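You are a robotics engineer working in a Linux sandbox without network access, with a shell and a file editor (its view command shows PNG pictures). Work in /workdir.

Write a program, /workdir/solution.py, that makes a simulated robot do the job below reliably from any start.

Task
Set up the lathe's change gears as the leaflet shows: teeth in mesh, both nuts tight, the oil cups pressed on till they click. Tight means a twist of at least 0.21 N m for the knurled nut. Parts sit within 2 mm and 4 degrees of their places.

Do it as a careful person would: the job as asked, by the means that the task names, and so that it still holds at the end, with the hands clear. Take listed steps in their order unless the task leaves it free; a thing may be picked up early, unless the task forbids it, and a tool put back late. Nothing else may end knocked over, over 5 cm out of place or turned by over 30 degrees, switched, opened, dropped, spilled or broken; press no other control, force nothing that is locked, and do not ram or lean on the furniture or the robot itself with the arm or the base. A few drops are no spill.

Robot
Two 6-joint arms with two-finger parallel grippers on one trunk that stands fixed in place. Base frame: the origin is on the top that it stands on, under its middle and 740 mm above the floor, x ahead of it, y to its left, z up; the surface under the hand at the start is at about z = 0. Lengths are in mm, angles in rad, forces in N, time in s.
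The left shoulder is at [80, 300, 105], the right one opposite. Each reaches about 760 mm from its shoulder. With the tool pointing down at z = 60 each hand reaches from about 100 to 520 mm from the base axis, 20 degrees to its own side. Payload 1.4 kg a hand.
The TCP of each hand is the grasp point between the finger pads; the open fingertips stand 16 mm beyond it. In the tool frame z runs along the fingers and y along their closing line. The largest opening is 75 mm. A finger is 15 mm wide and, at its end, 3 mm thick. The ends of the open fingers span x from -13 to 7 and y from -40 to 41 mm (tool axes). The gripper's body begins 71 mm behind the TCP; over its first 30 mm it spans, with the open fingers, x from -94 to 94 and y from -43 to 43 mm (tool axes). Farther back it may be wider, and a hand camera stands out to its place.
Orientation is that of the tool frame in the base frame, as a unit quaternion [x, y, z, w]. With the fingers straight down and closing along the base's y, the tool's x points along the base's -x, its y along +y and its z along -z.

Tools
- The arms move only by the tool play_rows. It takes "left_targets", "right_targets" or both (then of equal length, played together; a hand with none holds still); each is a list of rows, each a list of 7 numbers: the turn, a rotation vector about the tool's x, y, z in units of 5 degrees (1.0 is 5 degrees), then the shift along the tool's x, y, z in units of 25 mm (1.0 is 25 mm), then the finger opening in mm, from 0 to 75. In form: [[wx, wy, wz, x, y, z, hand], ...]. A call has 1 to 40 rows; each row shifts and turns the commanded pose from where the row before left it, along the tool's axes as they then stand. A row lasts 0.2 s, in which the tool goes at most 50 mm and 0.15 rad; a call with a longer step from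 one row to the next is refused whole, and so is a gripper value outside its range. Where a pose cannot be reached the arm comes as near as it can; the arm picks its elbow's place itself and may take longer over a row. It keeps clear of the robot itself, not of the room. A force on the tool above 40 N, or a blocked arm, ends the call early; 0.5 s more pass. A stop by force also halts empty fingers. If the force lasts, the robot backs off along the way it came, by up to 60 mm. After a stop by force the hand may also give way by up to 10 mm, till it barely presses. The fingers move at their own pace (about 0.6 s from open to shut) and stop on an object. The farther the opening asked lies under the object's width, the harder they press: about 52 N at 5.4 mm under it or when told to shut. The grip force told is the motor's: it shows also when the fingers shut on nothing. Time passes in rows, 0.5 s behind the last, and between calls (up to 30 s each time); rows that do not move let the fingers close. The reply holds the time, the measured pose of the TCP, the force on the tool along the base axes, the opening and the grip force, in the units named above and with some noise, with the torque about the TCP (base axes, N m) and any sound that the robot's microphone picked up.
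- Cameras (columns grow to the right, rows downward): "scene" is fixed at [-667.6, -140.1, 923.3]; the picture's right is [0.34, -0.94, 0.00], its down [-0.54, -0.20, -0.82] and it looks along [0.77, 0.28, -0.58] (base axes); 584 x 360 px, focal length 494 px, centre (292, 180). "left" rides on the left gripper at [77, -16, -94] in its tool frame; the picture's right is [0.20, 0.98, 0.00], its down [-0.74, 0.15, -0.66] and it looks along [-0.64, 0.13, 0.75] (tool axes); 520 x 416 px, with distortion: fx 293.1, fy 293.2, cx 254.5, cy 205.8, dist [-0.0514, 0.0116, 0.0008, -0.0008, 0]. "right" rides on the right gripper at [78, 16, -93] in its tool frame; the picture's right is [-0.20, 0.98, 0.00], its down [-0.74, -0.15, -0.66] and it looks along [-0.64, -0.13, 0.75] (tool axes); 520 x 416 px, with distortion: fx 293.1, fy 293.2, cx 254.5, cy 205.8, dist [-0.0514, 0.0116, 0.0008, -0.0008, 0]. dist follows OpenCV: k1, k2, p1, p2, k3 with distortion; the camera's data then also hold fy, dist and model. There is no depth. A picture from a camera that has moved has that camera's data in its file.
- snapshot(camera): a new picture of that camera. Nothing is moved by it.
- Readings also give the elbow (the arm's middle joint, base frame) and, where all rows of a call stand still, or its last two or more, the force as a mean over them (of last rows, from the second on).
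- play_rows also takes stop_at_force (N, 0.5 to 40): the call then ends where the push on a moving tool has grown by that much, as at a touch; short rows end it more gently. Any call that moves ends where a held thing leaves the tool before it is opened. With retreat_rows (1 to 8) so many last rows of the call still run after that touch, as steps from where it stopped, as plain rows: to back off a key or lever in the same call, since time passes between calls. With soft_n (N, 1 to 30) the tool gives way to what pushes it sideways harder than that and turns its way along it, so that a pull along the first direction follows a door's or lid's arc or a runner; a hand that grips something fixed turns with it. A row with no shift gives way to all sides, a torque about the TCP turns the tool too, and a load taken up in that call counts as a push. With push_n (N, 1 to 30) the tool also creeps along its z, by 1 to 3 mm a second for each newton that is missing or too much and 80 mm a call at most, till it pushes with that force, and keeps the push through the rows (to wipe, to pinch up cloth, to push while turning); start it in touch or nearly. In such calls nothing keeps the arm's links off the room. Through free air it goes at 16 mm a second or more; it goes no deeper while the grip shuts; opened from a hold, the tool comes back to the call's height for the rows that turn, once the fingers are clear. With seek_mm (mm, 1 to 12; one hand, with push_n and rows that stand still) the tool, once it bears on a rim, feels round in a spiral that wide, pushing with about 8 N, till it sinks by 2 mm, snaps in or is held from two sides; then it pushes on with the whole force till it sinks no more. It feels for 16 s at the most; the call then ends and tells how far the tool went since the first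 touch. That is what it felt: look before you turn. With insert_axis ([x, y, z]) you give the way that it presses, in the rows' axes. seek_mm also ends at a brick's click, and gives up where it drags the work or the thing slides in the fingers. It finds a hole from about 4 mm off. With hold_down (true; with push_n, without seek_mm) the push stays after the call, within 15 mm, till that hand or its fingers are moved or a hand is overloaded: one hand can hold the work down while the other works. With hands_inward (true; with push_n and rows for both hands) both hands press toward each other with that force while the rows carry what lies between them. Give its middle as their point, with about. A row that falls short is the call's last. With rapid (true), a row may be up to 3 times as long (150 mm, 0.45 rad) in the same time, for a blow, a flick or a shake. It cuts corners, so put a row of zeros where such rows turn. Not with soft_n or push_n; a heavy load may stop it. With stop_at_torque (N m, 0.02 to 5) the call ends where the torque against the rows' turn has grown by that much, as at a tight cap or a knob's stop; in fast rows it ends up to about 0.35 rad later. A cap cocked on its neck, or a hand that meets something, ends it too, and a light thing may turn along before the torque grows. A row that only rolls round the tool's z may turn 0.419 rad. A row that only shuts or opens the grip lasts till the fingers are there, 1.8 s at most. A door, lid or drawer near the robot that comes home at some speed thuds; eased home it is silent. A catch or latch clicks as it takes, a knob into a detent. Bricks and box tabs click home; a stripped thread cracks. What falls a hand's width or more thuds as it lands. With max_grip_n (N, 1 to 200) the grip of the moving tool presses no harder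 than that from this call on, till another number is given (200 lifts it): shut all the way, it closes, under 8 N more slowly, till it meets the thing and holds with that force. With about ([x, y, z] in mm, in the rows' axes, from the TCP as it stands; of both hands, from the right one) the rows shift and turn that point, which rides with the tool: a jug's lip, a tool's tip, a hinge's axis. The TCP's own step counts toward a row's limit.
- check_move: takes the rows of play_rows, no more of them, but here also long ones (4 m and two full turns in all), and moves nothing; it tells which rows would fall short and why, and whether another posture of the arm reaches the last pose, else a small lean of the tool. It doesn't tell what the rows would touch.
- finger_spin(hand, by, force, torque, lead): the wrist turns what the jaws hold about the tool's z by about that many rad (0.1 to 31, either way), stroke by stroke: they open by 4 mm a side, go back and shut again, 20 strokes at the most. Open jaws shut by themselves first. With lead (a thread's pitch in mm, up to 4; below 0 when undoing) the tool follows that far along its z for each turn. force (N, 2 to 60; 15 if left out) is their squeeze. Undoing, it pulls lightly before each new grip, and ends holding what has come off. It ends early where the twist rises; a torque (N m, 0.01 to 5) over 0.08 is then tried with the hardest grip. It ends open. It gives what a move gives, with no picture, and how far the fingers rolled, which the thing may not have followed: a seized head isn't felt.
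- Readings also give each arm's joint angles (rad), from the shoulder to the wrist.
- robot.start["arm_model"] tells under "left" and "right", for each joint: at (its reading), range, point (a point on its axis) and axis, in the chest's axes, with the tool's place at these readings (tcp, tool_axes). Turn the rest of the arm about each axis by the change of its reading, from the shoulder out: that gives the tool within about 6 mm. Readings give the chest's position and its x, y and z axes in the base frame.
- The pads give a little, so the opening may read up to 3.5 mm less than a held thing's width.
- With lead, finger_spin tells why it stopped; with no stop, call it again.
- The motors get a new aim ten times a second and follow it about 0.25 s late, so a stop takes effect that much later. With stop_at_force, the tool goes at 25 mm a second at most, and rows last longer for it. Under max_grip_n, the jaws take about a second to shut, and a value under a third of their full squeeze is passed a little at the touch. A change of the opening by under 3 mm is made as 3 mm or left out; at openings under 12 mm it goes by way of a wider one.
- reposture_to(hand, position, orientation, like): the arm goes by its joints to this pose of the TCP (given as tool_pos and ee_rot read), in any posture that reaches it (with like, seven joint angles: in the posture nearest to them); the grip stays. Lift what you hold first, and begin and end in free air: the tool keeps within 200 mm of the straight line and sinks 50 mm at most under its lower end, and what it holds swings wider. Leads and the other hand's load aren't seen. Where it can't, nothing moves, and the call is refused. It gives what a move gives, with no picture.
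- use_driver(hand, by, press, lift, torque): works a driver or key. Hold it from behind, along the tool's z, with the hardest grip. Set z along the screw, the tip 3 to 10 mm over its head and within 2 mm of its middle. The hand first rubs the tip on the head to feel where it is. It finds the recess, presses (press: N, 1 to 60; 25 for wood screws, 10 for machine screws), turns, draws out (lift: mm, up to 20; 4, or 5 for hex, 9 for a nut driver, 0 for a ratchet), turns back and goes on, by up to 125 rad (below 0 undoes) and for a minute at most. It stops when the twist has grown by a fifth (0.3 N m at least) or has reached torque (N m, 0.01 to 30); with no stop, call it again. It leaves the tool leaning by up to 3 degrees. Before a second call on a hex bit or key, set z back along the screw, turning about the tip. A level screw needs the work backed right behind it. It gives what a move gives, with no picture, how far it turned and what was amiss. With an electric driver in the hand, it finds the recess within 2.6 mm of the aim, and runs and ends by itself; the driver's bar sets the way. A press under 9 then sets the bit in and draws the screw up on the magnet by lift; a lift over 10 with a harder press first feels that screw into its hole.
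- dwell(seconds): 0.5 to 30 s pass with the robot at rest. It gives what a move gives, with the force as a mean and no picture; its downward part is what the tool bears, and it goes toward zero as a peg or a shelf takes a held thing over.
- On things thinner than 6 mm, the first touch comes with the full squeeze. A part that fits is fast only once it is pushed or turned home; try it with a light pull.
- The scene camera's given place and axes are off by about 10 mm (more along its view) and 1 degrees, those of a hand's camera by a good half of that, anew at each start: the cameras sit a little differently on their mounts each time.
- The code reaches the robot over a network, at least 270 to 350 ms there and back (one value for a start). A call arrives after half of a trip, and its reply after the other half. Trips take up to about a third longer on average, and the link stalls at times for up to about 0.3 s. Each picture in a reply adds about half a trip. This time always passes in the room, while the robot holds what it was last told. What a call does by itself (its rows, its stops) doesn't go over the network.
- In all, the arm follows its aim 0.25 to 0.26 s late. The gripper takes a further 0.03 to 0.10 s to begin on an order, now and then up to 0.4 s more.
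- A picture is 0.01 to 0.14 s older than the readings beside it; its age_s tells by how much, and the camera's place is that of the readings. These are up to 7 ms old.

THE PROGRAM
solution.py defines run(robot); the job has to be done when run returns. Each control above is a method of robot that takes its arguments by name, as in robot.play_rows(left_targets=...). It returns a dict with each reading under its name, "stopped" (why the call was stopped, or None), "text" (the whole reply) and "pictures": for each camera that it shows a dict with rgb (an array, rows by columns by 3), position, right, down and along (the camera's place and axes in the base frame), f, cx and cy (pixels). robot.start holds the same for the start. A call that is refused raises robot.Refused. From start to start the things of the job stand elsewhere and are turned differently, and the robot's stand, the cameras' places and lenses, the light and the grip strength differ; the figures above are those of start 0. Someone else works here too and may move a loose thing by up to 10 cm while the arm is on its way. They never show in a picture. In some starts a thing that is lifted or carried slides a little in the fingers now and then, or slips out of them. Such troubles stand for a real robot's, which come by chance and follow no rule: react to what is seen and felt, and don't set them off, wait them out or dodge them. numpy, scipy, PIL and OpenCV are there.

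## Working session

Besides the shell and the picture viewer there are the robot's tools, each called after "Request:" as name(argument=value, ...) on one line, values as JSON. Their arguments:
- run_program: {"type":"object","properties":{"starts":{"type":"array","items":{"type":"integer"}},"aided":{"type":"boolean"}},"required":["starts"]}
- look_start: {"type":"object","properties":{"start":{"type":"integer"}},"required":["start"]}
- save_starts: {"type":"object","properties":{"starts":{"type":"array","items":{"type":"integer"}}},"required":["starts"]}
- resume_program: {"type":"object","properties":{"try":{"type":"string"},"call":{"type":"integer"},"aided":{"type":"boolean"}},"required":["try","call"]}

Start 0 reads:
time: 0.0
left_tool_pos: [397.1, 294.0, 117.1]
left_ee_rot: [-0.003, 1.0, -0.006, -0.007]
left_wrist_force: [0.4, 0.2, 0.5]
left_torque: [-0.04, -0.03, -0.04]
left_finger_gap: 74.9
left_grasp_force: 0.0
left_joint angles: [0.009, 0.442, 0.0, 1.318, 1.396, 1.559, 0.014]
left_elbow: [192.9, 299.0, 344.1]
right_tool_pos: [305.6, -295.1, 124.8]
right_ee_rot: [0.002, 1.0, 0.006, -0.01]
right_wrist_force: [0.7, -0.2, -0.3]
right_torque: [0.03, -0.02, 0.01]
right_finger_gap: 74.9
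right_grasp_force: 0.1
right_joint angles: [0.009, 0.082, 0.0, 1.745, 1.332, 1.559, 0.014]
right_elbow: [101.9, -300.0, 367.9]
chest position: [-0.1, 0.0, 104.8]
chest axes: [[1.0, 0.0, 0.0], [0.0, 1.0, 0.0], [0.0, 0.0, 1.0]]
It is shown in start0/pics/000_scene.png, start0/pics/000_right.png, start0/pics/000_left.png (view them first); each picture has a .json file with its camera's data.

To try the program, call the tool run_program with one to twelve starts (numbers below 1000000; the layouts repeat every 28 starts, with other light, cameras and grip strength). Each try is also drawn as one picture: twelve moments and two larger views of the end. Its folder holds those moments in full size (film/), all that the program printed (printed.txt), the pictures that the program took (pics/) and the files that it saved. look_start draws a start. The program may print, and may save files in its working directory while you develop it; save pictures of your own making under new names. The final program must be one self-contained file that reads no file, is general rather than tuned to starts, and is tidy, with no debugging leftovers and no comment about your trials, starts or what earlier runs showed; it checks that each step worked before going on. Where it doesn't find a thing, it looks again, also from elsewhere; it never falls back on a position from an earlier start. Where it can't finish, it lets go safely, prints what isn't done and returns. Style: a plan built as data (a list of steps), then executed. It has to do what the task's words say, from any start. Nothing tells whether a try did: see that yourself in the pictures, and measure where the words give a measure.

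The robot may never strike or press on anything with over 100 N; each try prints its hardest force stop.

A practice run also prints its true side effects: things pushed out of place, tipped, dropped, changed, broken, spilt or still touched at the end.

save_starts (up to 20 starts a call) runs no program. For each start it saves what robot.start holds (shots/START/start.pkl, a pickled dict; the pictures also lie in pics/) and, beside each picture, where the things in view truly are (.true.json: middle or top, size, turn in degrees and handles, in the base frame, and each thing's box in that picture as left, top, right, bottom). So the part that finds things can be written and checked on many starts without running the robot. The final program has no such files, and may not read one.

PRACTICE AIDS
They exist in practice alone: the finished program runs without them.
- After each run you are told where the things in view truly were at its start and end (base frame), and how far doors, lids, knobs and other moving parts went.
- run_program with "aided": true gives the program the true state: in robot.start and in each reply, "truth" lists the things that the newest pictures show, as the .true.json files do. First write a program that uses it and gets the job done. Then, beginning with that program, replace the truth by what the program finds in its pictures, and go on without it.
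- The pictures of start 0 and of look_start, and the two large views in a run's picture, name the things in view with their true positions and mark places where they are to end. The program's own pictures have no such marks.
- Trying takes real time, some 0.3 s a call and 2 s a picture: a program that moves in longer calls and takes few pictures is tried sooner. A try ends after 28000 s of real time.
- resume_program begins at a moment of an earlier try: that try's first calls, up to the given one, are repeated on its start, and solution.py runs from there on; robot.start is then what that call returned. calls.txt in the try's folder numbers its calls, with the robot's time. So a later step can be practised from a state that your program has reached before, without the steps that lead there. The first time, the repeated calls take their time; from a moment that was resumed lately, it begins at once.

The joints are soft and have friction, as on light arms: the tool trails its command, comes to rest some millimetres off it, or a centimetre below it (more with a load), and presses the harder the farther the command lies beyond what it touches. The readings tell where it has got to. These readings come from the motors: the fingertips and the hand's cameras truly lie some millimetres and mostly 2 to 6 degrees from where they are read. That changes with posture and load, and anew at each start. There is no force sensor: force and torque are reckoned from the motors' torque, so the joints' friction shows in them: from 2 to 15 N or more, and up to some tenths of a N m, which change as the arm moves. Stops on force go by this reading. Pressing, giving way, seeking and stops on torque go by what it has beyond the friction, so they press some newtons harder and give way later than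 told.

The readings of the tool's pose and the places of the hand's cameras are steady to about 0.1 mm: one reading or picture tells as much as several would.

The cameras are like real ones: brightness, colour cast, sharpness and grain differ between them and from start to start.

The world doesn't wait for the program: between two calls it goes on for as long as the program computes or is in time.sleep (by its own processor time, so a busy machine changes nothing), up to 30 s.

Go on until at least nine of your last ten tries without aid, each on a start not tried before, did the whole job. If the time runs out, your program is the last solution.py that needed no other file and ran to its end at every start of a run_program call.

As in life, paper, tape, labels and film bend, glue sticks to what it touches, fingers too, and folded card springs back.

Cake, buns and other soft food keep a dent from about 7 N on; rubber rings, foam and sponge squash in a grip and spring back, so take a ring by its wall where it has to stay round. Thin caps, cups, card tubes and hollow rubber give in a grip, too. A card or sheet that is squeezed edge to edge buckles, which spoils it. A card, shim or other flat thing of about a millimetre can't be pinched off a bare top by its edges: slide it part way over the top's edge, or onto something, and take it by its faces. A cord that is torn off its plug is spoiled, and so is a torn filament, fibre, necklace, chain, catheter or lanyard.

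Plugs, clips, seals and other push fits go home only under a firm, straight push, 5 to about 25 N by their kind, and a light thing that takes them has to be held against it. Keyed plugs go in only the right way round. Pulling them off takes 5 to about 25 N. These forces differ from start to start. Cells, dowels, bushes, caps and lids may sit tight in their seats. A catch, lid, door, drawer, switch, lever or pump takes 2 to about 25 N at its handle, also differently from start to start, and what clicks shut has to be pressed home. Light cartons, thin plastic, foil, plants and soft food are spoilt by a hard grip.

```bash
cd /workdir; ls -laR . | head -50; for f in start0/pics/*.json; do echo $f; cat $f; echo; done; nproc; free -g; python3 -c "import cv2, scipy, numpy; print(cv2.__version__, scipy.__version__, numpy.__version__)"; pip list 2>/dev/null
```

```text
.:
total 16
drwxr-xr-x  4 agent agent 4096 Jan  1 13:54 .
drwxr-xr-x 22 root  root  4096 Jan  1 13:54 ..
drwxr-xr-x  2 agent agent 4096 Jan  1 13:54 pics
drwxr-xr-x  3 agent agent 4096 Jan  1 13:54 start0

./pics:
total 8
drwxr-xr-x 2 agent agent 4096 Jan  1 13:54 .
drwxr-xr-x 4 agent agent 4096 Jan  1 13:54 ..

./start0:
total 12
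drwxr-xr-x 3 agent agent 4096 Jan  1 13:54 .
drwxr-xr-x 4 agent agent 4096 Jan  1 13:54 ..
drwxr-xr-x 2 agent agent 4096 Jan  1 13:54 pics

./start0/pics:
total 904
drwxr-xr-x 2 agent agent   4096 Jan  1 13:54 .
drwxr-xr-x 3 agent agent   4096 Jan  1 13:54 ..
-rw-r--r-- 1 agent agent    274 Jan  1  1970 000_left.json
-rw-r--r-- 1 agent agent 320108 Jan  1  1970 000_left.png
-rw-r--r-- 1 agent agent    276 Jan  1  1970 000_right.json
-rw-r--r-- 1 agent agent 242401 Jan  1  1970 000_right.png
-rw-r--r-- 1 agent agent    194 Jan  1  1970 000_scene.json
-rw-r--r-- 1 agent agent 335542 Jan  1  1970 000_scene.png
start0/pics/000_left.json
{"position": [320.2, 278.6, 211.9], "right": [-0.2092, 0.9778, -0.0107], "down": [0.7465, 0.1668, 0.6441], "along": [0.6316, 0.1268, -0.7649], "f": 293.1, "cx": 254.5, "cy": 205.8, "fy": 293.2, "dist": [-0.0514, 0.0116, 0.0008, -0.0008, 0], "model": "radial", "age_s": 0.04}
start0/pics/000_right.json
{"position": [230.0, -279.7, 219.8], "right": [0.2059, 0.9786, 0.0071], "down": [0.7496, -0.1624, 0.6417], "along": [0.6291, -0.1268, -0.7669], "f": 293.1, "cx": 254.5, "cy": 205.8, "fy": 293.2, "dist": [-0.0514, 0.0116, 0.0008, -0.0008, 0], "model": "radial", "age_s": 0.043}
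start0/pics/000_scene.json
{"position": [-667.6, -140.1, 923.3], "right": [0.3413, -0.94, 0.0], "down": [-0.5434, -0.1973, -0.8159], "along": [0.767, 0.2785, -0.5781], "f": 494.5, "cx": 292.0, "cy": 180.0, "age_s": 0.025}
2
               total        used        free      shared  buff/cache   available
Mem:               3           0           3           0           0           3
Swap:              0           0           0
4.12.0 1.16.1 2.3.5
```

View /workdir/start0/pics/000_scene.png

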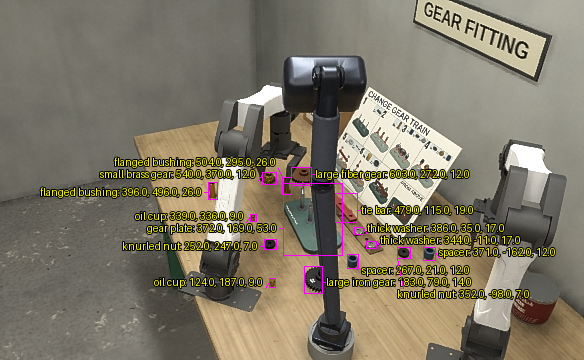

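View /workdir/start0/pics/000_right.png

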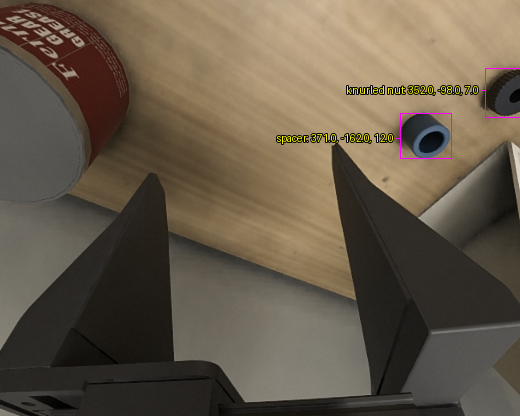

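View /workdir/start0/pics/000_left.png

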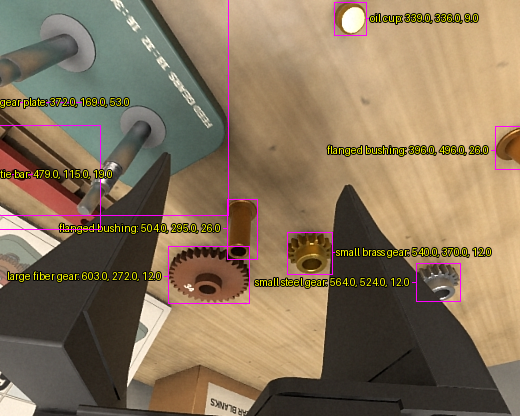

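Request:
save_starts(starts=[0,1,2,3,4,5,6,7,8,9,10,11,12,13,14,15,16,17,18,19])

```text
shots/0: start.pkl, pics/000_scene.true.json, pics/000_right.true.json, pics/000_left.true.json
shots/1: start.pkl, pics/000_scene.true.json, pics/000_right.true.json, pics/000_left.true.json
shots/2: start.pkl, pics/000_scene.true.json, pics/000_right.true.json, pics/000_left.true.json
shots/3: start.pkl, pics/000_scene.true.json, pics/000_right.true.json, pics/000_left.true.json
shots/4: start.pkl, pics/000_scene.true.json, pics/000_right.true.json, pics/000_left.true.json
shots/5: start.pkl, pics/000_scene.true.json, pics/000_right.true.json, pics/000_left.true.json
shots/6: start.pkl, pics/000_scene.true.json, pics/000_right.true.json, pics/000_left.true.json
shots/7: start.pkl, pics/000_scene.true.json, pics/000_right.true.json, pics/000_left.true.json
shots/8: start.pkl, pics/000_scene.true.json, pics/000_right.true.json, pics/000_left.true.json
shots/9: start.pkl, pics/000_scene.true.json, pics/000_right.true.json, pics/000_left.true.json
shots/10: start.pkl, pics/000_scene.true.json, pics/000_right.true.json, pics/000_left.true.json
shots/11: start.pkl, pics/000_scene.true.json, pics/000_right.true.json, pics/000_left.true.json
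shots/12: start.pkl, pics/000_scene.true.json, pics/000_right.true.json, pics/000_left.true.json
shots/13: start.pkl, pics/000_scene.true.json, pics/000_right.true.json, pics/000_left.true.json
shots/14: start.pkl, pics/000_scene.true.json, pics/000_right.true.json, pics/000_left.true.json
shots/15: start.pkl, pics/000_scene.true.json, pics/000_right.true.json, pics/000_left.true.json
shots/16: start.pkl, pics/000_scene.true.json, pics/000_right.true.json, pics/000_left.true.json
shots/17: start.pkl, pics/000_scene.true.json, pics/000_right.true.json, pics/000_left.true.json
shots/18: start.pkl, pics/000_scene.true.json, pics/000_right.true.json, pics/000_left.true.json
shots/19: start.pkl, pics/000_scene.true.json, pics/000_right.true.json, pics/000_left.true.json
```

Request:
look_start(start=1)

```text
time: 0.0
left_tool_pos: [397.0, 294.1, 117.1]
left_ee_rot: [-0.002, 1.0, -0.007, -0.007]
left_wrist_force: [0.6, -0.1, 0.6]
left_torque: [-0.02, -0.01, 0.06]
left_finger_gap: 74.9
left_grasp_force: 0.1
left_joint angles: [0.009, 0.44, 0.0, 1.319, 1.395, 1.557, 0.012]
left_elbow: [192.0, 298.9, 344.0]
right_tool_pos: [306.6, -295.6, 124.8]
right_ee_rot: [0.003, 1.0, 0.004, -0.007]
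right_wrist_force: [0.7, 0.1, 0.7]
right_torque: [0.01, 0.0, 0.02]
right_finger_gap: 74.9
right_grasp_force: 0.1
right_joint angles: [0.009, 0.082, 0.0, 1.744, 1.33, 1.562, 0.016]
right_elbow: [101.9, -300.0, 368.0]
chest position: [0.1, 0.0, 105.0]
chest axes: [[1.0, 0.0, 0.0], [0.0, 1.0, 0.0], [0.0, 0.0, 1.0]]
pictures: runs/002_start1/pics/000_scene.png, runs/002_start1/pics/000_right.png, runs/002_start1/pics/000_left.png
```

```bash
cd /workdir; ls -R shots/0 runs | head -40; cat shots/0/pics/000_scene.true.json; echo; cat shots/0/pics/000_left.true.json; python3 -c "
import pickle
d=pickle.load(open('shots/0/start.pkl','rb'))
for k,v in d.items():
    if k=='pictures':
        for c,p in v.items(): print(c,{a:(b.shape if a=='rgb' else b) for a,b in p.items()})
    else: print(k,v)
"
```

```text
runs:
002_start1

runs/002_start1:
pics

runs/002_start1/pics:
000_left.json
000_left.png
000_right.json
000_right.png
000_scene.json
000_scene.png

shots/0:
pics
start.pkl

shots/0/pics:
000_left.json
000_left.png
000_left.true.json
000_right.json
000_right.png
000_right.true.json
000_scene.json
000_scene.png
000_scene.true.json
{"time_s": 0.0, "things": [{"name": "gear plate", "centre": [372.0, 169.0, 53.0], "size": [225.0, 114.0, 106.0], "yaw": -139.0, "tilt": 0, "foot_top_z": [0.0, 106.0], "box": [283, 183, 342, 255]}, {"name": "flanged bushing", "centre": [396.0, 496.0, 26.0], "size": [27.0, 27.0, 51.0], "yaw": 142.0, "tilt": 0, "foot_top_z": [0.0, 51.0], "box": [208, 182, 217, 199]}, {"name": "flanged bushing", "centre": [504.0, 295.0, 26.0], "size": [27.0, 27.0, 51.0], "yaw": -13.0, "tilt": 0, "foot_top_z": [0.0, 51.0], "box": [282, 177, 291, 194]}, {"name": "small steel gear", "centre": [564.0, 524.0, 12.0], "size": [50.0, 49.0, 24.0], "yaw": 2.0, "tilt": 0, "foot_top_z":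 [0.0, 24.0]}, {"name": "large iron gear", "centre": [183.0, 79.0, 14.0], "size": [85.0, 85.0, 28.0], "yaw": -131.0, "tilt": 0, "foot_top_z": [0.0, 28.0], "box": [304, 266, 322, 293]}, {"name": "small brass gear", "centre": [540.0, 370.0, 12.0], "size": [45.0, 45.0, 24.0], "yaw": -89.0, "tilt": 0, "foot_top_z": [0.0, 24.0], "box": [262, 172, 276, 184]}, {"name": "large fiber gear", "centre": [603.0, 272.0, 12.0], "size": [90.0, 90.0, 24.0], "yaw": 40.0, "tilt": 0, "foot_top_z": [0.0, 24.0], "box": [291, 167, 311, 185]}, {"name": "spacer", "centre": [267.0, 21.0, 12.0], "size": [27.0, 27.0, 24.0], "yaw": -115.0, "tilt": 0, "foot_top_z": [0.0, 24.0], "box": [347, 254, 358, 268]}, {"name": "spacer", "centre": [371.0, -162.0, 12.0], "size": [27.0, 27.0, 24.0], "yaw": -135.0, "tilt": 0, "foot_top_z": [0.0, 24.0], "box": [423, 247, 435, 260]}, {"name": "tie bar", "centre": [479.0, 115.0, 19.0], "size": [160.0, 24.0, 8.0], "yaw": -135.0, "tilt": 0, "foot_top_z": [15.0, 23.0], "box": [335, 193, 357, 222]}, {"name": "thick washer", "centre": [386.0, 35.0, 17.0], "size": [25.0, 25.0, 4.0], "yaw": -138.0, "tilt": 0, "foot_top_z": [15.0, 19.0], "box": [354, 227, 363, 234]}, {"name": "thick washer", "centre": [344.0, -11.0, 17.0], "size": [25.0, 25.0, 4.0], "yaw": -146.0, "tilt": 0, "foot_top_z": [15.0, 19.0], "box": [366, 241, 376, 248]}, {"name": "knurled nut", "centre": [252.0, 247.0, 7.0], "size": [31.0, 31.0, 14.0], "yaw": 160.0, "tilt": 0, "foot_top_z": [0.0, 14.0], "box": [264, 239, 276, 249]}, {"name": "knurled nut", "centre": [352.0, -98.0, 7.0], "size": [31.0, 31.0, 14.0], "yaw": -96.0, "tilt": 0, "foot_top_z": [0.0, 14.0], "box": [397, 247, 410, 258]}, {"name": "oil cup", "centre": [124.0, 187.0, 9.0], "size": [15.0, 15.0, 18.0], "yaw": 123.0, "tilt": 0, "foot_top_z": [0.0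, 18.0], "box": [269, 278, 275, 287]}, {"name": "oil cup", "centre": [339.0, 336.0, 9.0], "size": [15.0, 15.0, 18.0], "yaw": -6.0, "tilt": 0, "foot_top_z": [0.0, 18.0], "box": [250, 214, 256, 221]}]}
{"time_s": 0.0, "things": [{"name": "gear plate", "centre": [372.0, 169.0, 53.0], "size": [225.0, 114.0, 106.0], "yaw": -139.0, "tilt": 0, "foot_top_z": [0.0, 106.0], "box": [-18, -14, 228, 215]}, {"name": "flanged bushing", "centre": [396.0, 496.0, 26.0], "size": [27.0, 27.0, 51.0], "yaw": 142.0, "tilt": 0, "foot_top_z": [0.0, 51.0], "box": [495, 126, 525, 169]}, {"name": "flanged bushing", "centre": [504.0, 295.0, 26.0], "size": [27.0, 27.0, 51.0], "yaw": -13.0, "tilt": 0, "foot_top_z": [0.0, 51.0], "box": [227, 199, 257, 259]}, {"name": "small steel gear", "centre": [564.0, 524.0, 12.0], "size": [50.0, 49.0, 24.0], "yaw": 2.0, "tilt": 0, "foot_top_z": [0.0, 24.0], "box": [416, 263, 460, 301]}, {"name": "large iron gear", "centre": [183.0, 79.0, 14.0], "size": [85.0, 85.0, 28.0], "yaw": -131.0, "tilt": 0, "foot_top_z": [0.0, 28.0]}, {"name": "small brass gear", "centre": [540.0, 370.0, 12.0], "size": [45.0, 45.0, 24.0], "yaw": -89.0, "tilt": 0, "foot_top_z": [0.0, 24.0], "box": [287, 232, 332, 274]}, {"name": "large fiber gear", "centre": [603.0, 272.0, 12.0], "size": [90.0, 90.0, 24.0], "yaw": 40.0, "tilt": 0, "foot_top_z": [0.0, 24.0], "box": [168, 246, 249, 303]}, {"name": "spacer", "centre": [267.0, 21.0, 12.0], "size": [27.0, 27.0, 24.0], "yaw": -115.0, "tilt": 0, "foot_top_z": [0.0, 24.0]}, {"name": "spacer", "centre": [371.0, -162.0, 12.0], "size": [27.0, 27.0, 24.0], "yaw": -135.0, "tilt": 0, "foot_top_z": [0.0, 24.0]}, {"name": "tie bar", "centre": [479.0, 115.0, 19.0], "size": [160.0, 24.0, 8.0], "yaw": -135.0, "tilt": 0, "foot_top_z": [15.0, 23.0], "box": [-17,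 125, 100, 229]}, {"name": "thick washer", "centre": [386.0, 35.0, 17.0], "size": [25.0, 25.0, 4.0], "yaw": -138.0, "tilt": 0, "foot_top_z": [15.0, 19.0]}, {"name": "thick washer", "centre": [344.0, -11.0, 17.0], "size": [25.0, 25.0, 4.0], "yaw": -146.0, "tilt": 0, "foot_top_z": [15.0, 19.0]}, {"name": "knurled nut", "centre": [252.0, 247.0, 7.0], "size": [31.0, 31.0, 14.0], "yaw": 160.0, "tilt": 0, "foot_top_z": [0.0, 14.0]}, {"name": "knurled nut", "centre": [352.0, -98.0, 7.0], "size": [31.0, 31.0, 14.0], "yaw": -96.0, "tilt": 0, "foot_top_z": [0.0, 14.0]}, {"name": "oil cup", "centre": [124.0, 187.0, 9.0], "size": [15.0, 15.0, 18.0], "yaw": 123.0, "tilt": 0, "foot_top_z": [0.0, 18.0]}, {"name": "oil cup", "centre": [339.0, 336.0, 9.0], "size": [15.0, 15.0, 18.0], "yaw": -6.0, "tilt": 0, "foot_top_z": [0.0, 18.0], "box": [334, 2, 366, 35]}]}stopped None
text time: 0.0
left_tool_pos: [397.1, 294.0, 117.1]
left_ee_rot: [-0.003, 1.0, -0.006, -0.007]
left_wrist_force: [0.4, 0.2, 0.5]
left_torque: [-0.04, -0.03, -0.04]
left_finger_gap: 74.9
left_grasp_force: 0.0
left_joint angles: [0.009, 0.442, 0.0, 1.318, 1.396, 1.559, 0.014]
left_elbow: [192.9, 299.0, 344.1]
right_tool_pos: [305.6, -295.1, 124.8]
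right_ee_rot: [0.002, 1.0, 0.006, -0.01]
right_wrist_force: [0.7, -0.2, -0.3]
right_torque: [0.03, -0.02, 0.01]
right_finger_gap: 74.9
right_grasp_force: 0.1
right_joint angles: [0.009, 0.082, 0.0, 1.745, 1.332, 1.559, 0.014]
right_elbow: [101.9, -300.0, 367.9]
chest position: [-0.1, 0.0, 104.8]
chest axes: [[1.0, 0.0, 0.0], [0.0, 1.0, 0.0], [0.0, 0.0, 1.0]]
time 0.0
left_tool_pos [397.1, 294.0, 117.1]
left_ee_rot [-0.003, 1.0, -0.006, -0.007]
left_wrist_force [0.4, 0.2, 0.5]
left_torque [-0.04, -0.03, -0.04]
left_finger_gap 74.9
left_grasp_force 0.0
left_joint angles [0.009, 0.442, 0.0, 1.318, 1.396, 1.559, 0.014]
left_elbow [192.9, 299.0, 344.1]
right_tool_pos [305.6, -295.1, 124.8]
right_ee_rot [0.002, 1.0, 0.006, -0.01]
right_wrist_force [0.7, -0.2, -0.3]
right_torque [0.03, -0.02, 0.01]
right_finger_gap 74.9
right_grasp_force 0.1
right_joint angles [0.009, 0.082, 0.0, 1.745, 1.332, 1.559, 0.014]
right_elbow [101.9, -300.0, 367.9]
chest position [-0.1, 0.0, 104.8]
chest axes [[1.0, 0.0, 0.0], [0.0, 1.0, 0.0], [0.0, 0.0, 1.0]]
scene {'position': array([-667.6, -140.1,  923.3]), 'right': array([ 0.3413, -0.94  ,  0.    ]), 'down': array([-0.5434, -0.1973, -0.8159]), 'along': array([ 0.767 ,  0.2785, -0.5781]), 'f': 494.5, 'cx': 292.0, 'cy': 180.0, 'age_s': 0.025, 'rgb': (360, 584, 3)}
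right {'position': array([ 230. , -279.7,  219.8]), 'right': array([0.2059, 0.9786, 0.0071]), 'down': array([ 0.7496, -0.1624,  0.6417]), 'along': array([ 0.6291, -0.1268, -0.7669]), 'f': 293.1, 'cx': 254.5, 'cy': 205.8, 'fy': 293.2, 'dist': array([-0.0514,  0.0116,  0.0008, -0.0008,  0.    ]), 'model': 'radial', 'age_s': 0.043, 'rgb': (416, 520, 3)}
left {'position': array([320.2, 278.6, 211.9]), 'right': array([-0.2092,  0.9778, -0.0107]), 'down': array([0.7465, 0.1668, 0.6441]), 'along': array([ 0.6316,  0.1268, -0.7649]), 'f': 293.1, 'cx': 254.5, 'cy': 205.8, 'fy': 293.2, 'dist': array([-0.0514,  0.0116,  0.0008, -0.0008,  0.    ]), 'model': 'radial', 'age_s': 0.04, 'rgb': (416, 520, 3)}
arm_model {'left': {'at': [0.00942, 0.44104, 0.0, 1.3179, 1.39679, 1.55788, 0.01449], 'range': [[-2.58309, 3.01942], [-1.53589, 2.05949], [0.0, 0.0], [0.03491, 3.05433], [-1.53589, 1.53589], [0.03491, 3.10669], [-2.05949, 2.05949]], 'point': [[60.0, 300.0, -40.9], [80.0, 299.8, 0.0], [80.0, 299.8, 0.0], [192.7, 298.7, 238.8], [444.6, 296.3, 251.9], [483.0, 296.0, 177.3], [443.0, 295.9, 142.6]], 'axis': [[0.0, 0.0, -1.0], [0.0095, 1.0, 0.0], [0.0, 0.0, 0.0], [0.0095, 1.0, 0.0], [0.0095, 1.0, 0.0], [0.9999, -0.0095, -0.0141], [0.0142, 0.0128, 0.9998]], 'slides': [False, False, False, False, False, False, False], 'tcp': [397.2, 294.0, 12.2], 'tool_axes': [[-0.9999, -0.005, 0.0143], [-0.0051, 0.9999, -0.0127], [-0.0142, -0.0128, -0.9998]]}, 'right': {'at': [0.00942, 0.08255, 0.0, 1.74481, 1.33256, 1.55858, 0.01344], 'range': [[-2.58309, 3.01942], [-1.53589, 2.05949], [0.0, 0.0], [0.03491, 3.05433], [-1.53589, 1.53589], [0.03491, 3.10669], [-2.05949, 2.05949]], 'point': [[60.0, -300.0, -40.9], [80.0, -299.8, 0.0], [80.0, -299.8, 0.0], [101.8, -299.6, 263.1], [353.9, -297.2, 259.0], [392.1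, -296.9, 184.3], [352.0, -296.8, 149.7]], 'axis': [[0.0, 0.0, 1.0], [-0.0094, 1.0, 0.0], [0.0, 0.0, 0.0], [-0.0094, 1.0, 0.0], [-0.0094, 1.0, 0.0], [-0.9998, -0.0094, 0.0182], [-0.0183, 0.012, -0.9998]], 'slides': [False, False, False, False, False, False, False], 'tcp': [305.6, -295.1, 19.6], 'tool_axes': [[-0.9998, 0.0041, 0.0184], [0.0043, 0.9999, 0.0119], [-0.0183, 0.012, -0.9998]]}}
```

View /workdir/runs/002_start1/pics/000_scene.png

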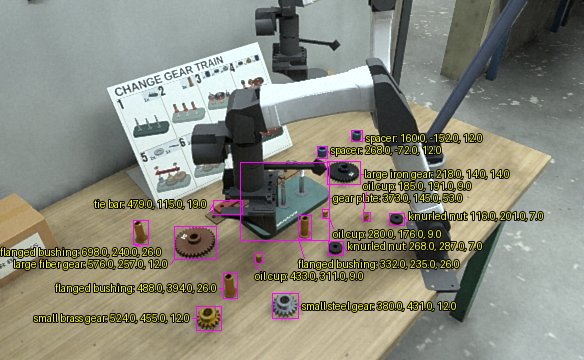

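Request:
save_starts(starts=[20,21,22,23,24,25,26,27,28,29,30,31,56,57])

```text
shots/20: start.pkl, pics/000_scene.true.json, pics/000_right.true.json, pics/000_left.true.json
shots/21: start.pkl, pics/000_scene.true.json, pics/000_right.true.json, pics/000_left.true.json
shots/22: start.pkl, pics/000_scene.true.json, pics/000_right.true.json, pics/000_left.true.json
shots/23: start.pkl, pics/000_scene.true.json, pics/000_right.true.json, pics/000_left.true.json
shots/24: start.pkl, pics/000_scene.true.json, pics/000_right.true.json, pics/000_left.true.json
shots/25: start.pkl, pics/000_scene.true.json, pics/000_right.true.json, pics/000_left.true.json
shots/26: start.pkl, pics/000_scene.true.json, pics/000_right.true.json, pics/000_left.true.json
shots/27: start.pkl, pics/000_scene.true.json, pics/000_right.true.json, pics/000_left.true.json
shots/28: start.pkl, pics/000_scene.true.json, pics/000_right.true.json, pics/000_left.true.json
shots/29: start.pkl, pics/000_scene.true.json, pics/000_right.true.json, pics/000_left.true.json
shots/30: start.pkl, pics/000_scene.true.json, pics/000_right.true.json, pics/000_left.true.json
shots/31: start.pkl, pics/000_scene.true.json, pics/000_right.true.json, pics/000_left.true.json
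shots/56: start.pkl, pics/000_scene.true.json, pics/000_right.true.json, pics/000_left.true.json
shots/57: start.pkl, pics/000_scene.true.json, pics/000_right.true.json, pics/000_left.true.json
```

```bash
cd /workdir; cat > summ.py <<'E'
import json,glob,collections,sys,pickle,numpy as np
for s in list(range(32))+[56,57]:
    th={}
    t=json.load(open(f'shots/{s}/pics/000_scene.true.json'))['things']
    c=collections.Counter(x['name'] for x in t)
    p=[x for x in t if x['name']=='gear plate'][0]
    d=pickle.load(open(f'shots/{s}/start.pkl','rb'))
    print(s,p['centre'],p['size'],p['yaw'],{k:v for k,v in c.items() if v!=1}, [k for k,v in c.items() if v==1 and k not in('gear plate','tie bar')], d['pictures']['scene']['position'],d['pictures']['scene']['f'])
E
python3 summ.py
```

```text
0 [372.0, 169.0, 53.0] [225.0, 114.0, 106.0] -139.0 {'flanged bushing': 2, 'spacer': 2, 'thick washer': 2, 'knurled nut': 2, 'oil cup': 2} ['small steel gear', 'large iron gear', 'small brass gear', 'large fiber gear'] [-667.6 -140.1  923.3] 494.5
1 [373.0, 145.0, 53.0] [225.0, 114.0, 106.0] -136.0 {'flanged bushing': 3, 'spacer': 2, 'knurled nut': 2, 'oil cup': 3} ['small steel gear', 'large iron gear', 'small brass gear', 'large fiber gear'] [378.4 969.2 742.2] 456.0
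2 [367.0, 154.0, 53.0] [225.0, 114.0, 106.0] -134.0 {'flanged bushing': 3, 'spacer': 2, 'thick washer': 2, 'knurled nut': 2} ['small steel gear', 'large iron gear', 'small brass gear', 'large fiber gear', 'oil cup'] [-656.6   65.9  943. ] 494.5
3 [380.0, 175.0, 53.0] [225.0, 114.0, 106.0] -135.0 {'flanged bushing': 3, 'spacer': 2, 'thick washer': 2, 'knurled nut': 2} ['small steel gear', 'large iron gear', 'small brass gear', 'large fiber gear', 'oil cup'] [-360.8  -45.9  676.2] 478.7
4 [299.0, 173.0, 53.0] [225.0, 114.0, 106.0] -137.0 {'flanged bushing': 3, 'spacer': 2, 'thick washer': 2, 'knurled nut': 2} ['small steel gear', 'large iron gear', 'small brass gear', 'large fiber gear', 'oil cup'] [-418.4 -161.5  651.9] 391.6
5 [386.0, 190.0, 53.0] [225.0, 114.0, 106.0] -135.0 {'flanged bushing': 3, 'spacer': 2, 'thick washer': 2, 'knurled nut': 2} ['small steel gear', 'large iron gear', 'small brass gear', 'large fiber gear', 'oil cup'] [  16.7  467.3 1104.4] 494.5
6 [382.0, 163.0, 53.0] [225.0, 114.0, 106.0] -135.0 {'flanged bushing': 3, 'spacer': 2, 'thick washer': 2, 'oil cup': 2} ['small steel gear', 'large iron gear', 'small brass gear', 'large fiber gear', 'knurled nut'] [-384.2   58.9  677.9] 494.5
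7 [380.0, 175.0, 53.0] [225.0, 114.0, 106.0] -135.0 {'flanged bushing': 3, 'spacer': 2, 'thick washer': 2, 'knurled nut': 2} ['small steel gear', 'large iron gear', 'small brass gear', 'large fiber gear', 'oil cup'] [-195.1 -142.7  908.2] 494.5
8 [382.0, 164.0, 53.0] [225.0, 114.0, 106.0] -134.0 {'flanged bushing': 3, 'spacer': 2, 'thick washer': 2, 'knurled nut': 2} ['small steel gear', 'large iron gear', 'small brass gear', 'large fiber gear', 'oil cup'] [-654.2  134.7  766.9] 494.5
9 [402.0, -187.0, 53.0] [225.0, 114.0, 106.0] -44.0 {'flanged bushing': 3, 'spacer': 2, 'thick washer': 2, 'knurled nut': 2} ['small steel gear', 'large iron gear', 'small brass gear', 'large fiber gear', 'oil cup'] [-269.4  164.6  684.3] 402.0
10 [347.0, 134.0, 53.0] [225.0, 114.0, 106.0] -133.0 {'flanged bushing': 3, 'spacer': 2, 'thick washer': 2, 'knurled nut': 2} ['small steel gear', 'large iron gear', 'small brass gear', 'large fiber gear', 'oil cup'] [  89.4  438.8 1033.5] 494.5
11 [287.0, 195.0, 53.0] [225.0, 114.0, 106.0] -135.0 {'flanged bushing': 3, 'spacer': 2, 'knurled nut': 2, 'oil cup': 2} ['small steel gear', 'large iron gear', 'small brass gear', 'large fiber gear', 'thick washer'] [356.8 965.8 827.1] 422.5
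12 [362.0, 197.0, 53.0] [225.0, 114.0, 106.0] -130.0 {'flanged bushing': 3, 'spacer': 2, 'thick washer': 2, 'knurled nut': 2} ['small steel gear', 'large iron gear', 'small brass gear', 'large fiber gear', 'oil cup'] [ 307.2 1150.2  384.6] 494.5
13 [336.0, -126.0, 53.0] [225.0, 114.0, 106.0] -47.0 {'flanged bushing': 3, 'spacer': 2, 'thick washer': 2, 'oil cup': 2} ['small steel gear', 'large iron gear', 'small brass gear', 'large fiber gear', 'knurled nut'] [-421.7  -71.1  701.7] 450.6
14 [381.0, 196.0, 53.0] [225.0, 114.0, 106.0] -151.0 {'flanged bushing': 3, 'spacer': 2, 'thick washer': 2, 'knurled nut': 2} ['small steel gear', 'large iron gear', 'small brass gear', 'large fiber gear', 'oil cup'] [624.5 972.2 745.4] 485.2
15 [374.0, 172.0, 53.0] [225.0, 114.0, 106.0] -140.0 {'flanged bushing': 3, 'spacer': 2, 'thick washer': 2, 'knurled nut': 2} ['small steel gear', 'large iron gear', 'small brass gear', 'large fiber gear', 'oil cup'] [-236.9 -177.1  782.3] 490.8
16 [255.0, 38.0, 53.0] [225.0, 114.0, 106.0] -131.0 {'flanged bushing': 3, 'spacer': 2, 'thick washer': 2, 'knurled nut': 2} ['small steel gear', 'large iron gear', 'small brass gear', 'large fiber gear', 'oil cup'] [-426.1 -134.1  762. ] 406.4
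17 [239.0, 104.0, 53.0] [225.0, 114.0, 106.0] -135.0 {'flanged bushing': 3, 'spacer': 2, 'knurled nut': 2, 'oil cup': 2} ['small steel gear', 'large iron gear', 'small brass gear', 'large fiber gear', 'thick washer'] [-553.2  183.8  750.7] 439.0
18 [379.0, 203.0, 53.0] [225.0, 114.0, 106.0] -137.0 {'flanged bushing': 3, 'spacer': 2, 'thick washer': 2, 'knurled nut': 2} ['small steel gear', 'large iron gear', 'small brass gear', 'large fiber gear', 'oil cup'] [-342.6 -177.4  725. ] 448.0
19 [388.0, 163.0, 53.0] [225.0, 114.0, 106.0] -136.0 {'flanged bushing': 3, 'spacer': 2, 'thick washer': 2, 'knurled nut': 2} ['small steel gear', 'large iron gear', 'small brass gear', 'large fiber gear', 'oil cup'] [497.8 999.4 711.2] 464.9
20 [260.0, 318.0, 53.0] [225.0, 114.0, 106.0] 136.0 {'flanged bushing': 3, 'spacer': 2, 'knurled nut': 2, 'oil cup': 2} ['small steel gear', 'large iron gear', 'small brass gear', 'large fiber gear', 'thick washer'] [ 458.8 1271.4  958.8] 494.5
21 [374.0, 163.0, 53.0] [225.0, 114.0, 106.0] -140.0 {'flanged bushing': 2, 'spacer': 2, 'thick washer': 2, 'knurled nut': 2, 'oil cup': 2} ['small steel gear', 'large iron gear', 'small brass gear', 'large fiber gear'] [-695.1 -137.6  880.3] 494.5
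22 [380.0, 208.0, 53.0] [225.0, 114.0, 106.0] -118.0 {'flanged bushing': 3, 'spacer': 2, 'thick washer': 2, 'knurled nut': 2} ['small steel gear', 'large iron gear', 'small brass gear', 'large fiber gear', 'oil cup'] [626.8 932.7 694.4] 426.6
23 [355.0, 168.0, 53.0] [225.0, 114.0, 106.0] -138.0 {'flanged bushing': 3, 'spacer': 2, 'thick washer': 2, 'knurled nut': 2} ['small steel gear', 'large iron gear', 'small brass gear', 'large fiber gear', 'oil cup'] [-317.1 -232.3  677.1] 391.5
24 [340.0, 168.0, 53.0] [225.0, 114.0, 106.0] -140.0 {'flanged bushing': 3, 'spacer': 2, 'thick washer': 2, 'knurled nut': 2} ['small steel gear', 'large iron gear', 'small brass gear', 'large fiber gear', 'oil cup'] [451.1 926.3 905.5] 433.1
25 [370.0, 186.0, 53.0] [225.0, 114.0, 106.0] -124.0 {'flanged bushing': 3, 'spacer': 2, 'thick washer': 2, 'knurled nut': 2} ['small steel gear', 'large iron gear', 'small brass gear', 'large fiber gear', 'oil cup'] [-470.8  100.   695.2] 457.2
26 [354.0, 155.0, 53.0] [225.0, 114.0, 106.0] -139.0 {'flanged bushing': 3, 'spacer': 2, 'thick washer': 2, 'oil cup': 2} ['small steel gear', 'large iron gear', 'small brass gear', 'large fiber gear', 'knurled nut'] [-225.3  227.1  948.4] 469.0
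27 [379.0, 174.0, 53.0] [225.0, 114.0, 106.0] -137.0 {'flanged bushing': 3, 'spacer': 2, 'knurled nut': 2, 'oil cup': 2} ['small steel gear', 'large iron gear', 'small brass gear', 'large fiber gear', 'thick washer'] [543.5 969.2 727.7] 476.0
28 [372.0, 169.0, 53.0] [225.0, 114.0, 106.0] -139.0 {'flanged bushing': 3, 'knurled nut': 2, 'oil cup': 3} ['small steel gear', 'large iron gear', 'small brass gear', 'large fiber gear', 'spacer', 'gear grease tin'] [ 733.2 1042.   498.4] 428.0
29 [373.0, 145.0, 53.0] [225.0, 114.0, 106.0] -136.0 {'flanged bushing': 3, 'spacer': 2, 'thick washer': 2, 'knurled nut': 2} ['small steel gear', 'large iron gear', 'small brass gear', 'large fiber gear', 'oil cup'] [-342.   140.4  884.9] 494.5
30 [367.0, 154.0, 53.0] [225.0, 114.0, 106.0] -134.0 {'flanged bushing': 3, 'spacer': 2, 'thick washer': 2, 'knurled nut': 2} ['small steel gear', 'large iron gear', 'small brass gear', 'large fiber gear', 'oil cup'] [-410.   252.4  693.8] 494.5
31 [380.0, 175.0, 53.0] [225.0, 114.0, 106.0] -135.0 {'flanged bushing': 3, 'spacer': 2, 'thick washer': 2, 'knurled nut': 2} ['small steel gear', 'large iron gear', 'small brass gear', 'large fiber gear', 'oil cup'] [-268.3 -147.2  750. ] 494.5
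56 [372.0, 169.0, 53.0] [225.0, 114.0, 106.0] -139.0 {'flanged bushing': 2, 'spacer': 2, 'thick washer': 2, 'knurled nut': 2, 'oil cup': 2} ['small steel gear', 'large iron gear', 'small brass gear', 'large fiber gear'] [-426.3   68.1  723.6] 460.6
57 [373.0, 145.0, 53.0] [225.0, 114.0, 106.0] -136.0 {'flanged bushing': 2, 'spacer': 2, 'thick washer': 2, 'knurled nut': 2, 'oil cup': 2} ['small steel gear', 'large iron gear', 'small brass gear', 'large fiber gear'] [-313.7  108.   906.8] 494.5
```

```bash
cd /workdir; cat > summ.py <<'E'
import json,glob,collections,sys,pickle,numpy as np,cv2
allt={}
for s in list(range(32))+[56,57]:
    th=allt.setdefault(s%28,{})
    for c in ('scene','left','right'):
        for x in json.load(open(f'shots/{s}/pics/000_{c}.true.json'))['things']:
            th[(x['name'],tuple(x['centre']))]=x
pickle.dump(allt,open('allt.pkl','wb'))
for s,th in allt.items():
    c=collections.Counter(k[0] for k in th)
    print(s,len(th),dict(c))
ims=[]
for s in range(28):
    d=pickle.load(open(f'shots/{s}/start.pkl','rb'))
    im=d['pictures']['scene']['rgb'][:,:,::-1].copy()
    cv2.putText(im,str(s),(5,20),0,0.7,(0,0,255),2)
    ims.append(im)
import os; os.makedirs('view',exist_ok=True)
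for k in range(0,28,9):
    g=ims[k:k+9]; g+= [np.zeros_like(ims[0])]*(9-len(g))
    cv2.imwrite(f'view/sheet{k//9}.png',np.vstack([np.hstack(g[i:i+3]) for i in (0,3,6)]))
E
python3 summ.py
```

```text
0 19 {'gear plate': 1, 'flanged bushing': 3, 'small steel gear': 1, 'large iron gear': 1, 'small brass gear': 1, 'large fiber gear': 1, 'spacer': 2, 'tie bar': 1, 'thick washer': 2, 'knurled nut': 2, 'oil cup': 3, 'gear grease tin': 1}
1 18 {'gear plate': 1, 'flanged bushing': 3, 'small steel gear': 1, 'large iron gear': 1, 'small brass gear': 1, 'large fiber gear': 1, 'spacer': 2, 'tie bar': 1, 'knurled nut': 2, 'oil cup': 3, 'thick washer': 2}
2 16 {'gear plate': 1, 'flanged bushing': 3, 'small steel gear': 1, 'large iron gear': 1, 'small brass gear': 1, 'large fiber gear': 1, 'spacer': 2, 'tie bar': 1, 'thick washer': 2, 'knurled nut': 2, 'oil cup': 1}
3 16 {'gear plate': 1, 'flanged bushing': 3, 'small steel gear': 1, 'large iron gear': 1, 'small brass gear': 1, 'large fiber gear': 1, 'spacer': 2, 'tie bar': 1, 'thick washer': 2, 'knurled nut': 2, 'oil cup': 1}
4 16 {'gear plate': 1, 'flanged bushing': 3, 'small steel gear': 1, 'large iron gear': 1, 'small brass gear': 1, 'large fiber gear': 1, 'spacer': 2, 'tie bar': 1, 'thick washer': 2, 'knurled nut': 2, 'oil cup': 1}
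5 16 {'gear plate': 1, 'flanged bushing': 3, 'small steel gear': 1, 'large iron gear': 1, 'small brass gear': 1, 'large fiber gear': 1, 'spacer': 2, 'tie bar': 1, 'thick washer': 2, 'knurled nut': 2, 'oil cup': 1}
6 16 {'gear plate': 1, 'flanged bushing': 3, 'small steel gear': 1, 'large iron gear': 1, 'small brass gear': 1, 'large fiber gear': 1, 'spacer': 2, 'tie bar': 1, 'thick washer': 2, 'knurled nut': 1, 'oil cup': 2}
7 16 {'gear plate': 1, 'flanged bushing': 3, 'small steel gear': 1, 'large iron gear': 1, 'small brass gear': 1, 'large fiber gear': 1, 'spacer': 2, 'tie bar': 1, 'thick washer': 2, 'knurled nut': 2, 'oil cup': 1}
8 16 {'gear plate': 1, 'flanged bushing': 3, 'small steel gear': 1, 'large iron gear': 1, 'small brass gear': 1, 'large fiber gear': 1, 'spacer': 2, 'tie bar': 1, 'thick washer': 2, 'knurled nut': 2, 'oil cup': 1}
9 16 {'gear plate': 1, 'flanged bushing': 3, 'small steel gear': 1, 'large iron gear': 1, 'small brass gear': 1, 'large fiber gear': 1, 'spacer': 2, 'tie bar': 1, 'thick washer': 2, 'knurled nut': 2, 'oil cup': 1}
10 16 {'gear plate': 1, 'flanged bushing': 3, 'small steel gear': 1, 'large iron gear': 1, 'small brass gear': 1, 'large fiber gear': 1, 'spacer': 2, 'tie bar': 1, 'thick washer': 2, 'knurled nut': 2, 'oil cup': 1}
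11 16 {'gear plate': 1, 'flanged bushing': 3, 'small steel gear': 1, 'large iron gear': 1, 'small brass gear': 1, 'large fiber gear': 1, 'spacer': 2, 'tie bar': 1, 'thick washer': 1, 'knurled nut': 2, 'oil cup': 2}
12 16 {'gear plate': 1, 'flanged bushing': 3, 'small steel gear': 1, 'large iron gear': 1, 'small brass gear': 1, 'large fiber gear': 1, 'spacer': 2, 'tie bar': 1, 'thick washer': 2, 'knurled nut': 2, 'oil cup': 1}
13 16 {'gear plate': 1, 'flanged bushing': 3, 'small steel gear': 1, 'large iron gear': 1, 'small brass gear': 1, 'large fiber gear': 1, 'spacer': 2, 'tie bar': 1, 'thick washer': 2, 'knurled nut': 1, 'oil cup': 2}
14 16 {'gear plate': 1, 'flanged bushing': 3, 'small steel gear': 1, 'large iron gear': 1, 'small brass gear': 1, 'large fiber gear': 1, 'spacer': 2, 'tie bar': 1, 'thick washer': 2, 'knurled nut': 2, 'oil cup': 1}
15 16 {'gear plate': 1, 'flanged bushing': 3, 'small steel gear': 1, 'large iron gear': 1, 'small brass gear': 1, 'large fiber gear': 1, 'spacer': 2, 'tie bar': 1, 'thick washer': 2, 'knurled nut': 2, 'oil cup': 1}
16 16 {'gear plate': 1, 'flanged bushing': 3, 'small steel gear': 1, 'large iron gear': 1, 'small brass gear': 1, 'large fiber gear': 1, 'spacer': 2, 'tie bar': 1, 'thick washer': 2, 'knurled nut': 2, 'oil cup': 1}
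17 16 {'gear plate': 1, 'flanged bushing': 3, 'small steel gear': 1, 'large iron gear': 1, 'small brass gear': 1, 'large fiber gear': 1, 'spacer': 2, 'tie bar': 1, 'thick washer': 1, 'knurled nut': 2, 'oil cup': 2}
18 16 {'gear plate': 1, 'flanged bushing': 3, 'small steel gear': 1, 'large iron gear': 1, 'small brass gear': 1, 'large fiber gear': 1, 'spacer': 2, 'tie bar': 1, 'thick washer': 2, 'knurled nut': 2, 'oil cup': 1}
19 16 {'gear plate': 1, 'flanged bushing': 3, 'small steel gear': 1, 'large iron gear': 1, 'small brass gear': 1, 'large fiber gear': 1, 'spacer': 2, 'tie bar': 1, 'thick washer': 2, 'knurled nut': 2, 'oil cup': 1}
20 16 {'gear plate': 1, 'flanged bushing': 3, 'small steel gear': 1, 'large iron gear': 1, 'small brass gear': 1, 'large fiber gear': 1, 'spacer': 2, 'tie bar': 1, 'thick washer': 1, 'knurled nut': 2, 'oil cup': 2}
21 16 {'gear plate': 1, 'flanged bushing': 2, 'small steel gear': 1, 'large iron gear': 1, 'small brass gear': 1, 'large fiber gear': 1, 'spacer': 2, 'tie bar': 1, 'thick washer': 2, 'knurled nut': 2, 'oil cup': 2}
22 16 {'gear plate': 1, 'flanged bushing': 3, 'small steel gear': 1, 'large iron gear': 1, 'small brass gear': 1, 'large fiber gear': 1, 'spacer': 2, 'tie bar': 1, 'thick washer': 2, 'knurled nut': 2, 'oil cup': 1}
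23 16 {'gear plate': 1, 'flanged bushing': 3, 'small steel gear': 1, 'large iron gear': 1, 'small brass gear': 1, 'large fiber gear': 1, 'spacer': 2, 'tie bar': 1, 'thick washer': 2, 'knurled nut': 2, 'oil cup': 1}
24 16 {'gear plate': 1, 'flanged bushing': 3, 'small steel gear': 1, 'large iron gear': 1, 'small brass gear': 1, 'large fiber gear': 1, 'spacer': 2, 'tie bar': 1, 'thick washer': 2, 'knurled nut': 2, 'oil cup': 1}
25 16 {'gear plate': 1, 'flanged bushing': 3, 'small steel gear': 1, 'large iron gear': 1, 'small brass gear': 1, 'large fiber gear': 1, 'spacer': 2, 'tie bar': 1, 'thick washer': 2, 'knurled nut': 2, 'oil cup': 1}
26 16 {'gear plate': 1, 'flanged bushing': 3, 'small steel gear': 1, 'large iron gear': 1, 'small brass gear': 1, 'large fiber gear': 1, 'spacer': 2, 'tie bar': 1, 'thick washer': 2, 'knurled nut': 1, 'oil cup': 2}
27 16 {'gear plate': 1, 'flanged bushing': 3, 'small steel gear': 1, 'large iron gear': 1, 'small brass gear': 1, 'large fiber gear': 1, 'spacer': 2, 'tie bar': 1, 'thick washer': 1, 'knurled nut': 2, 'oil cup': 2}
```

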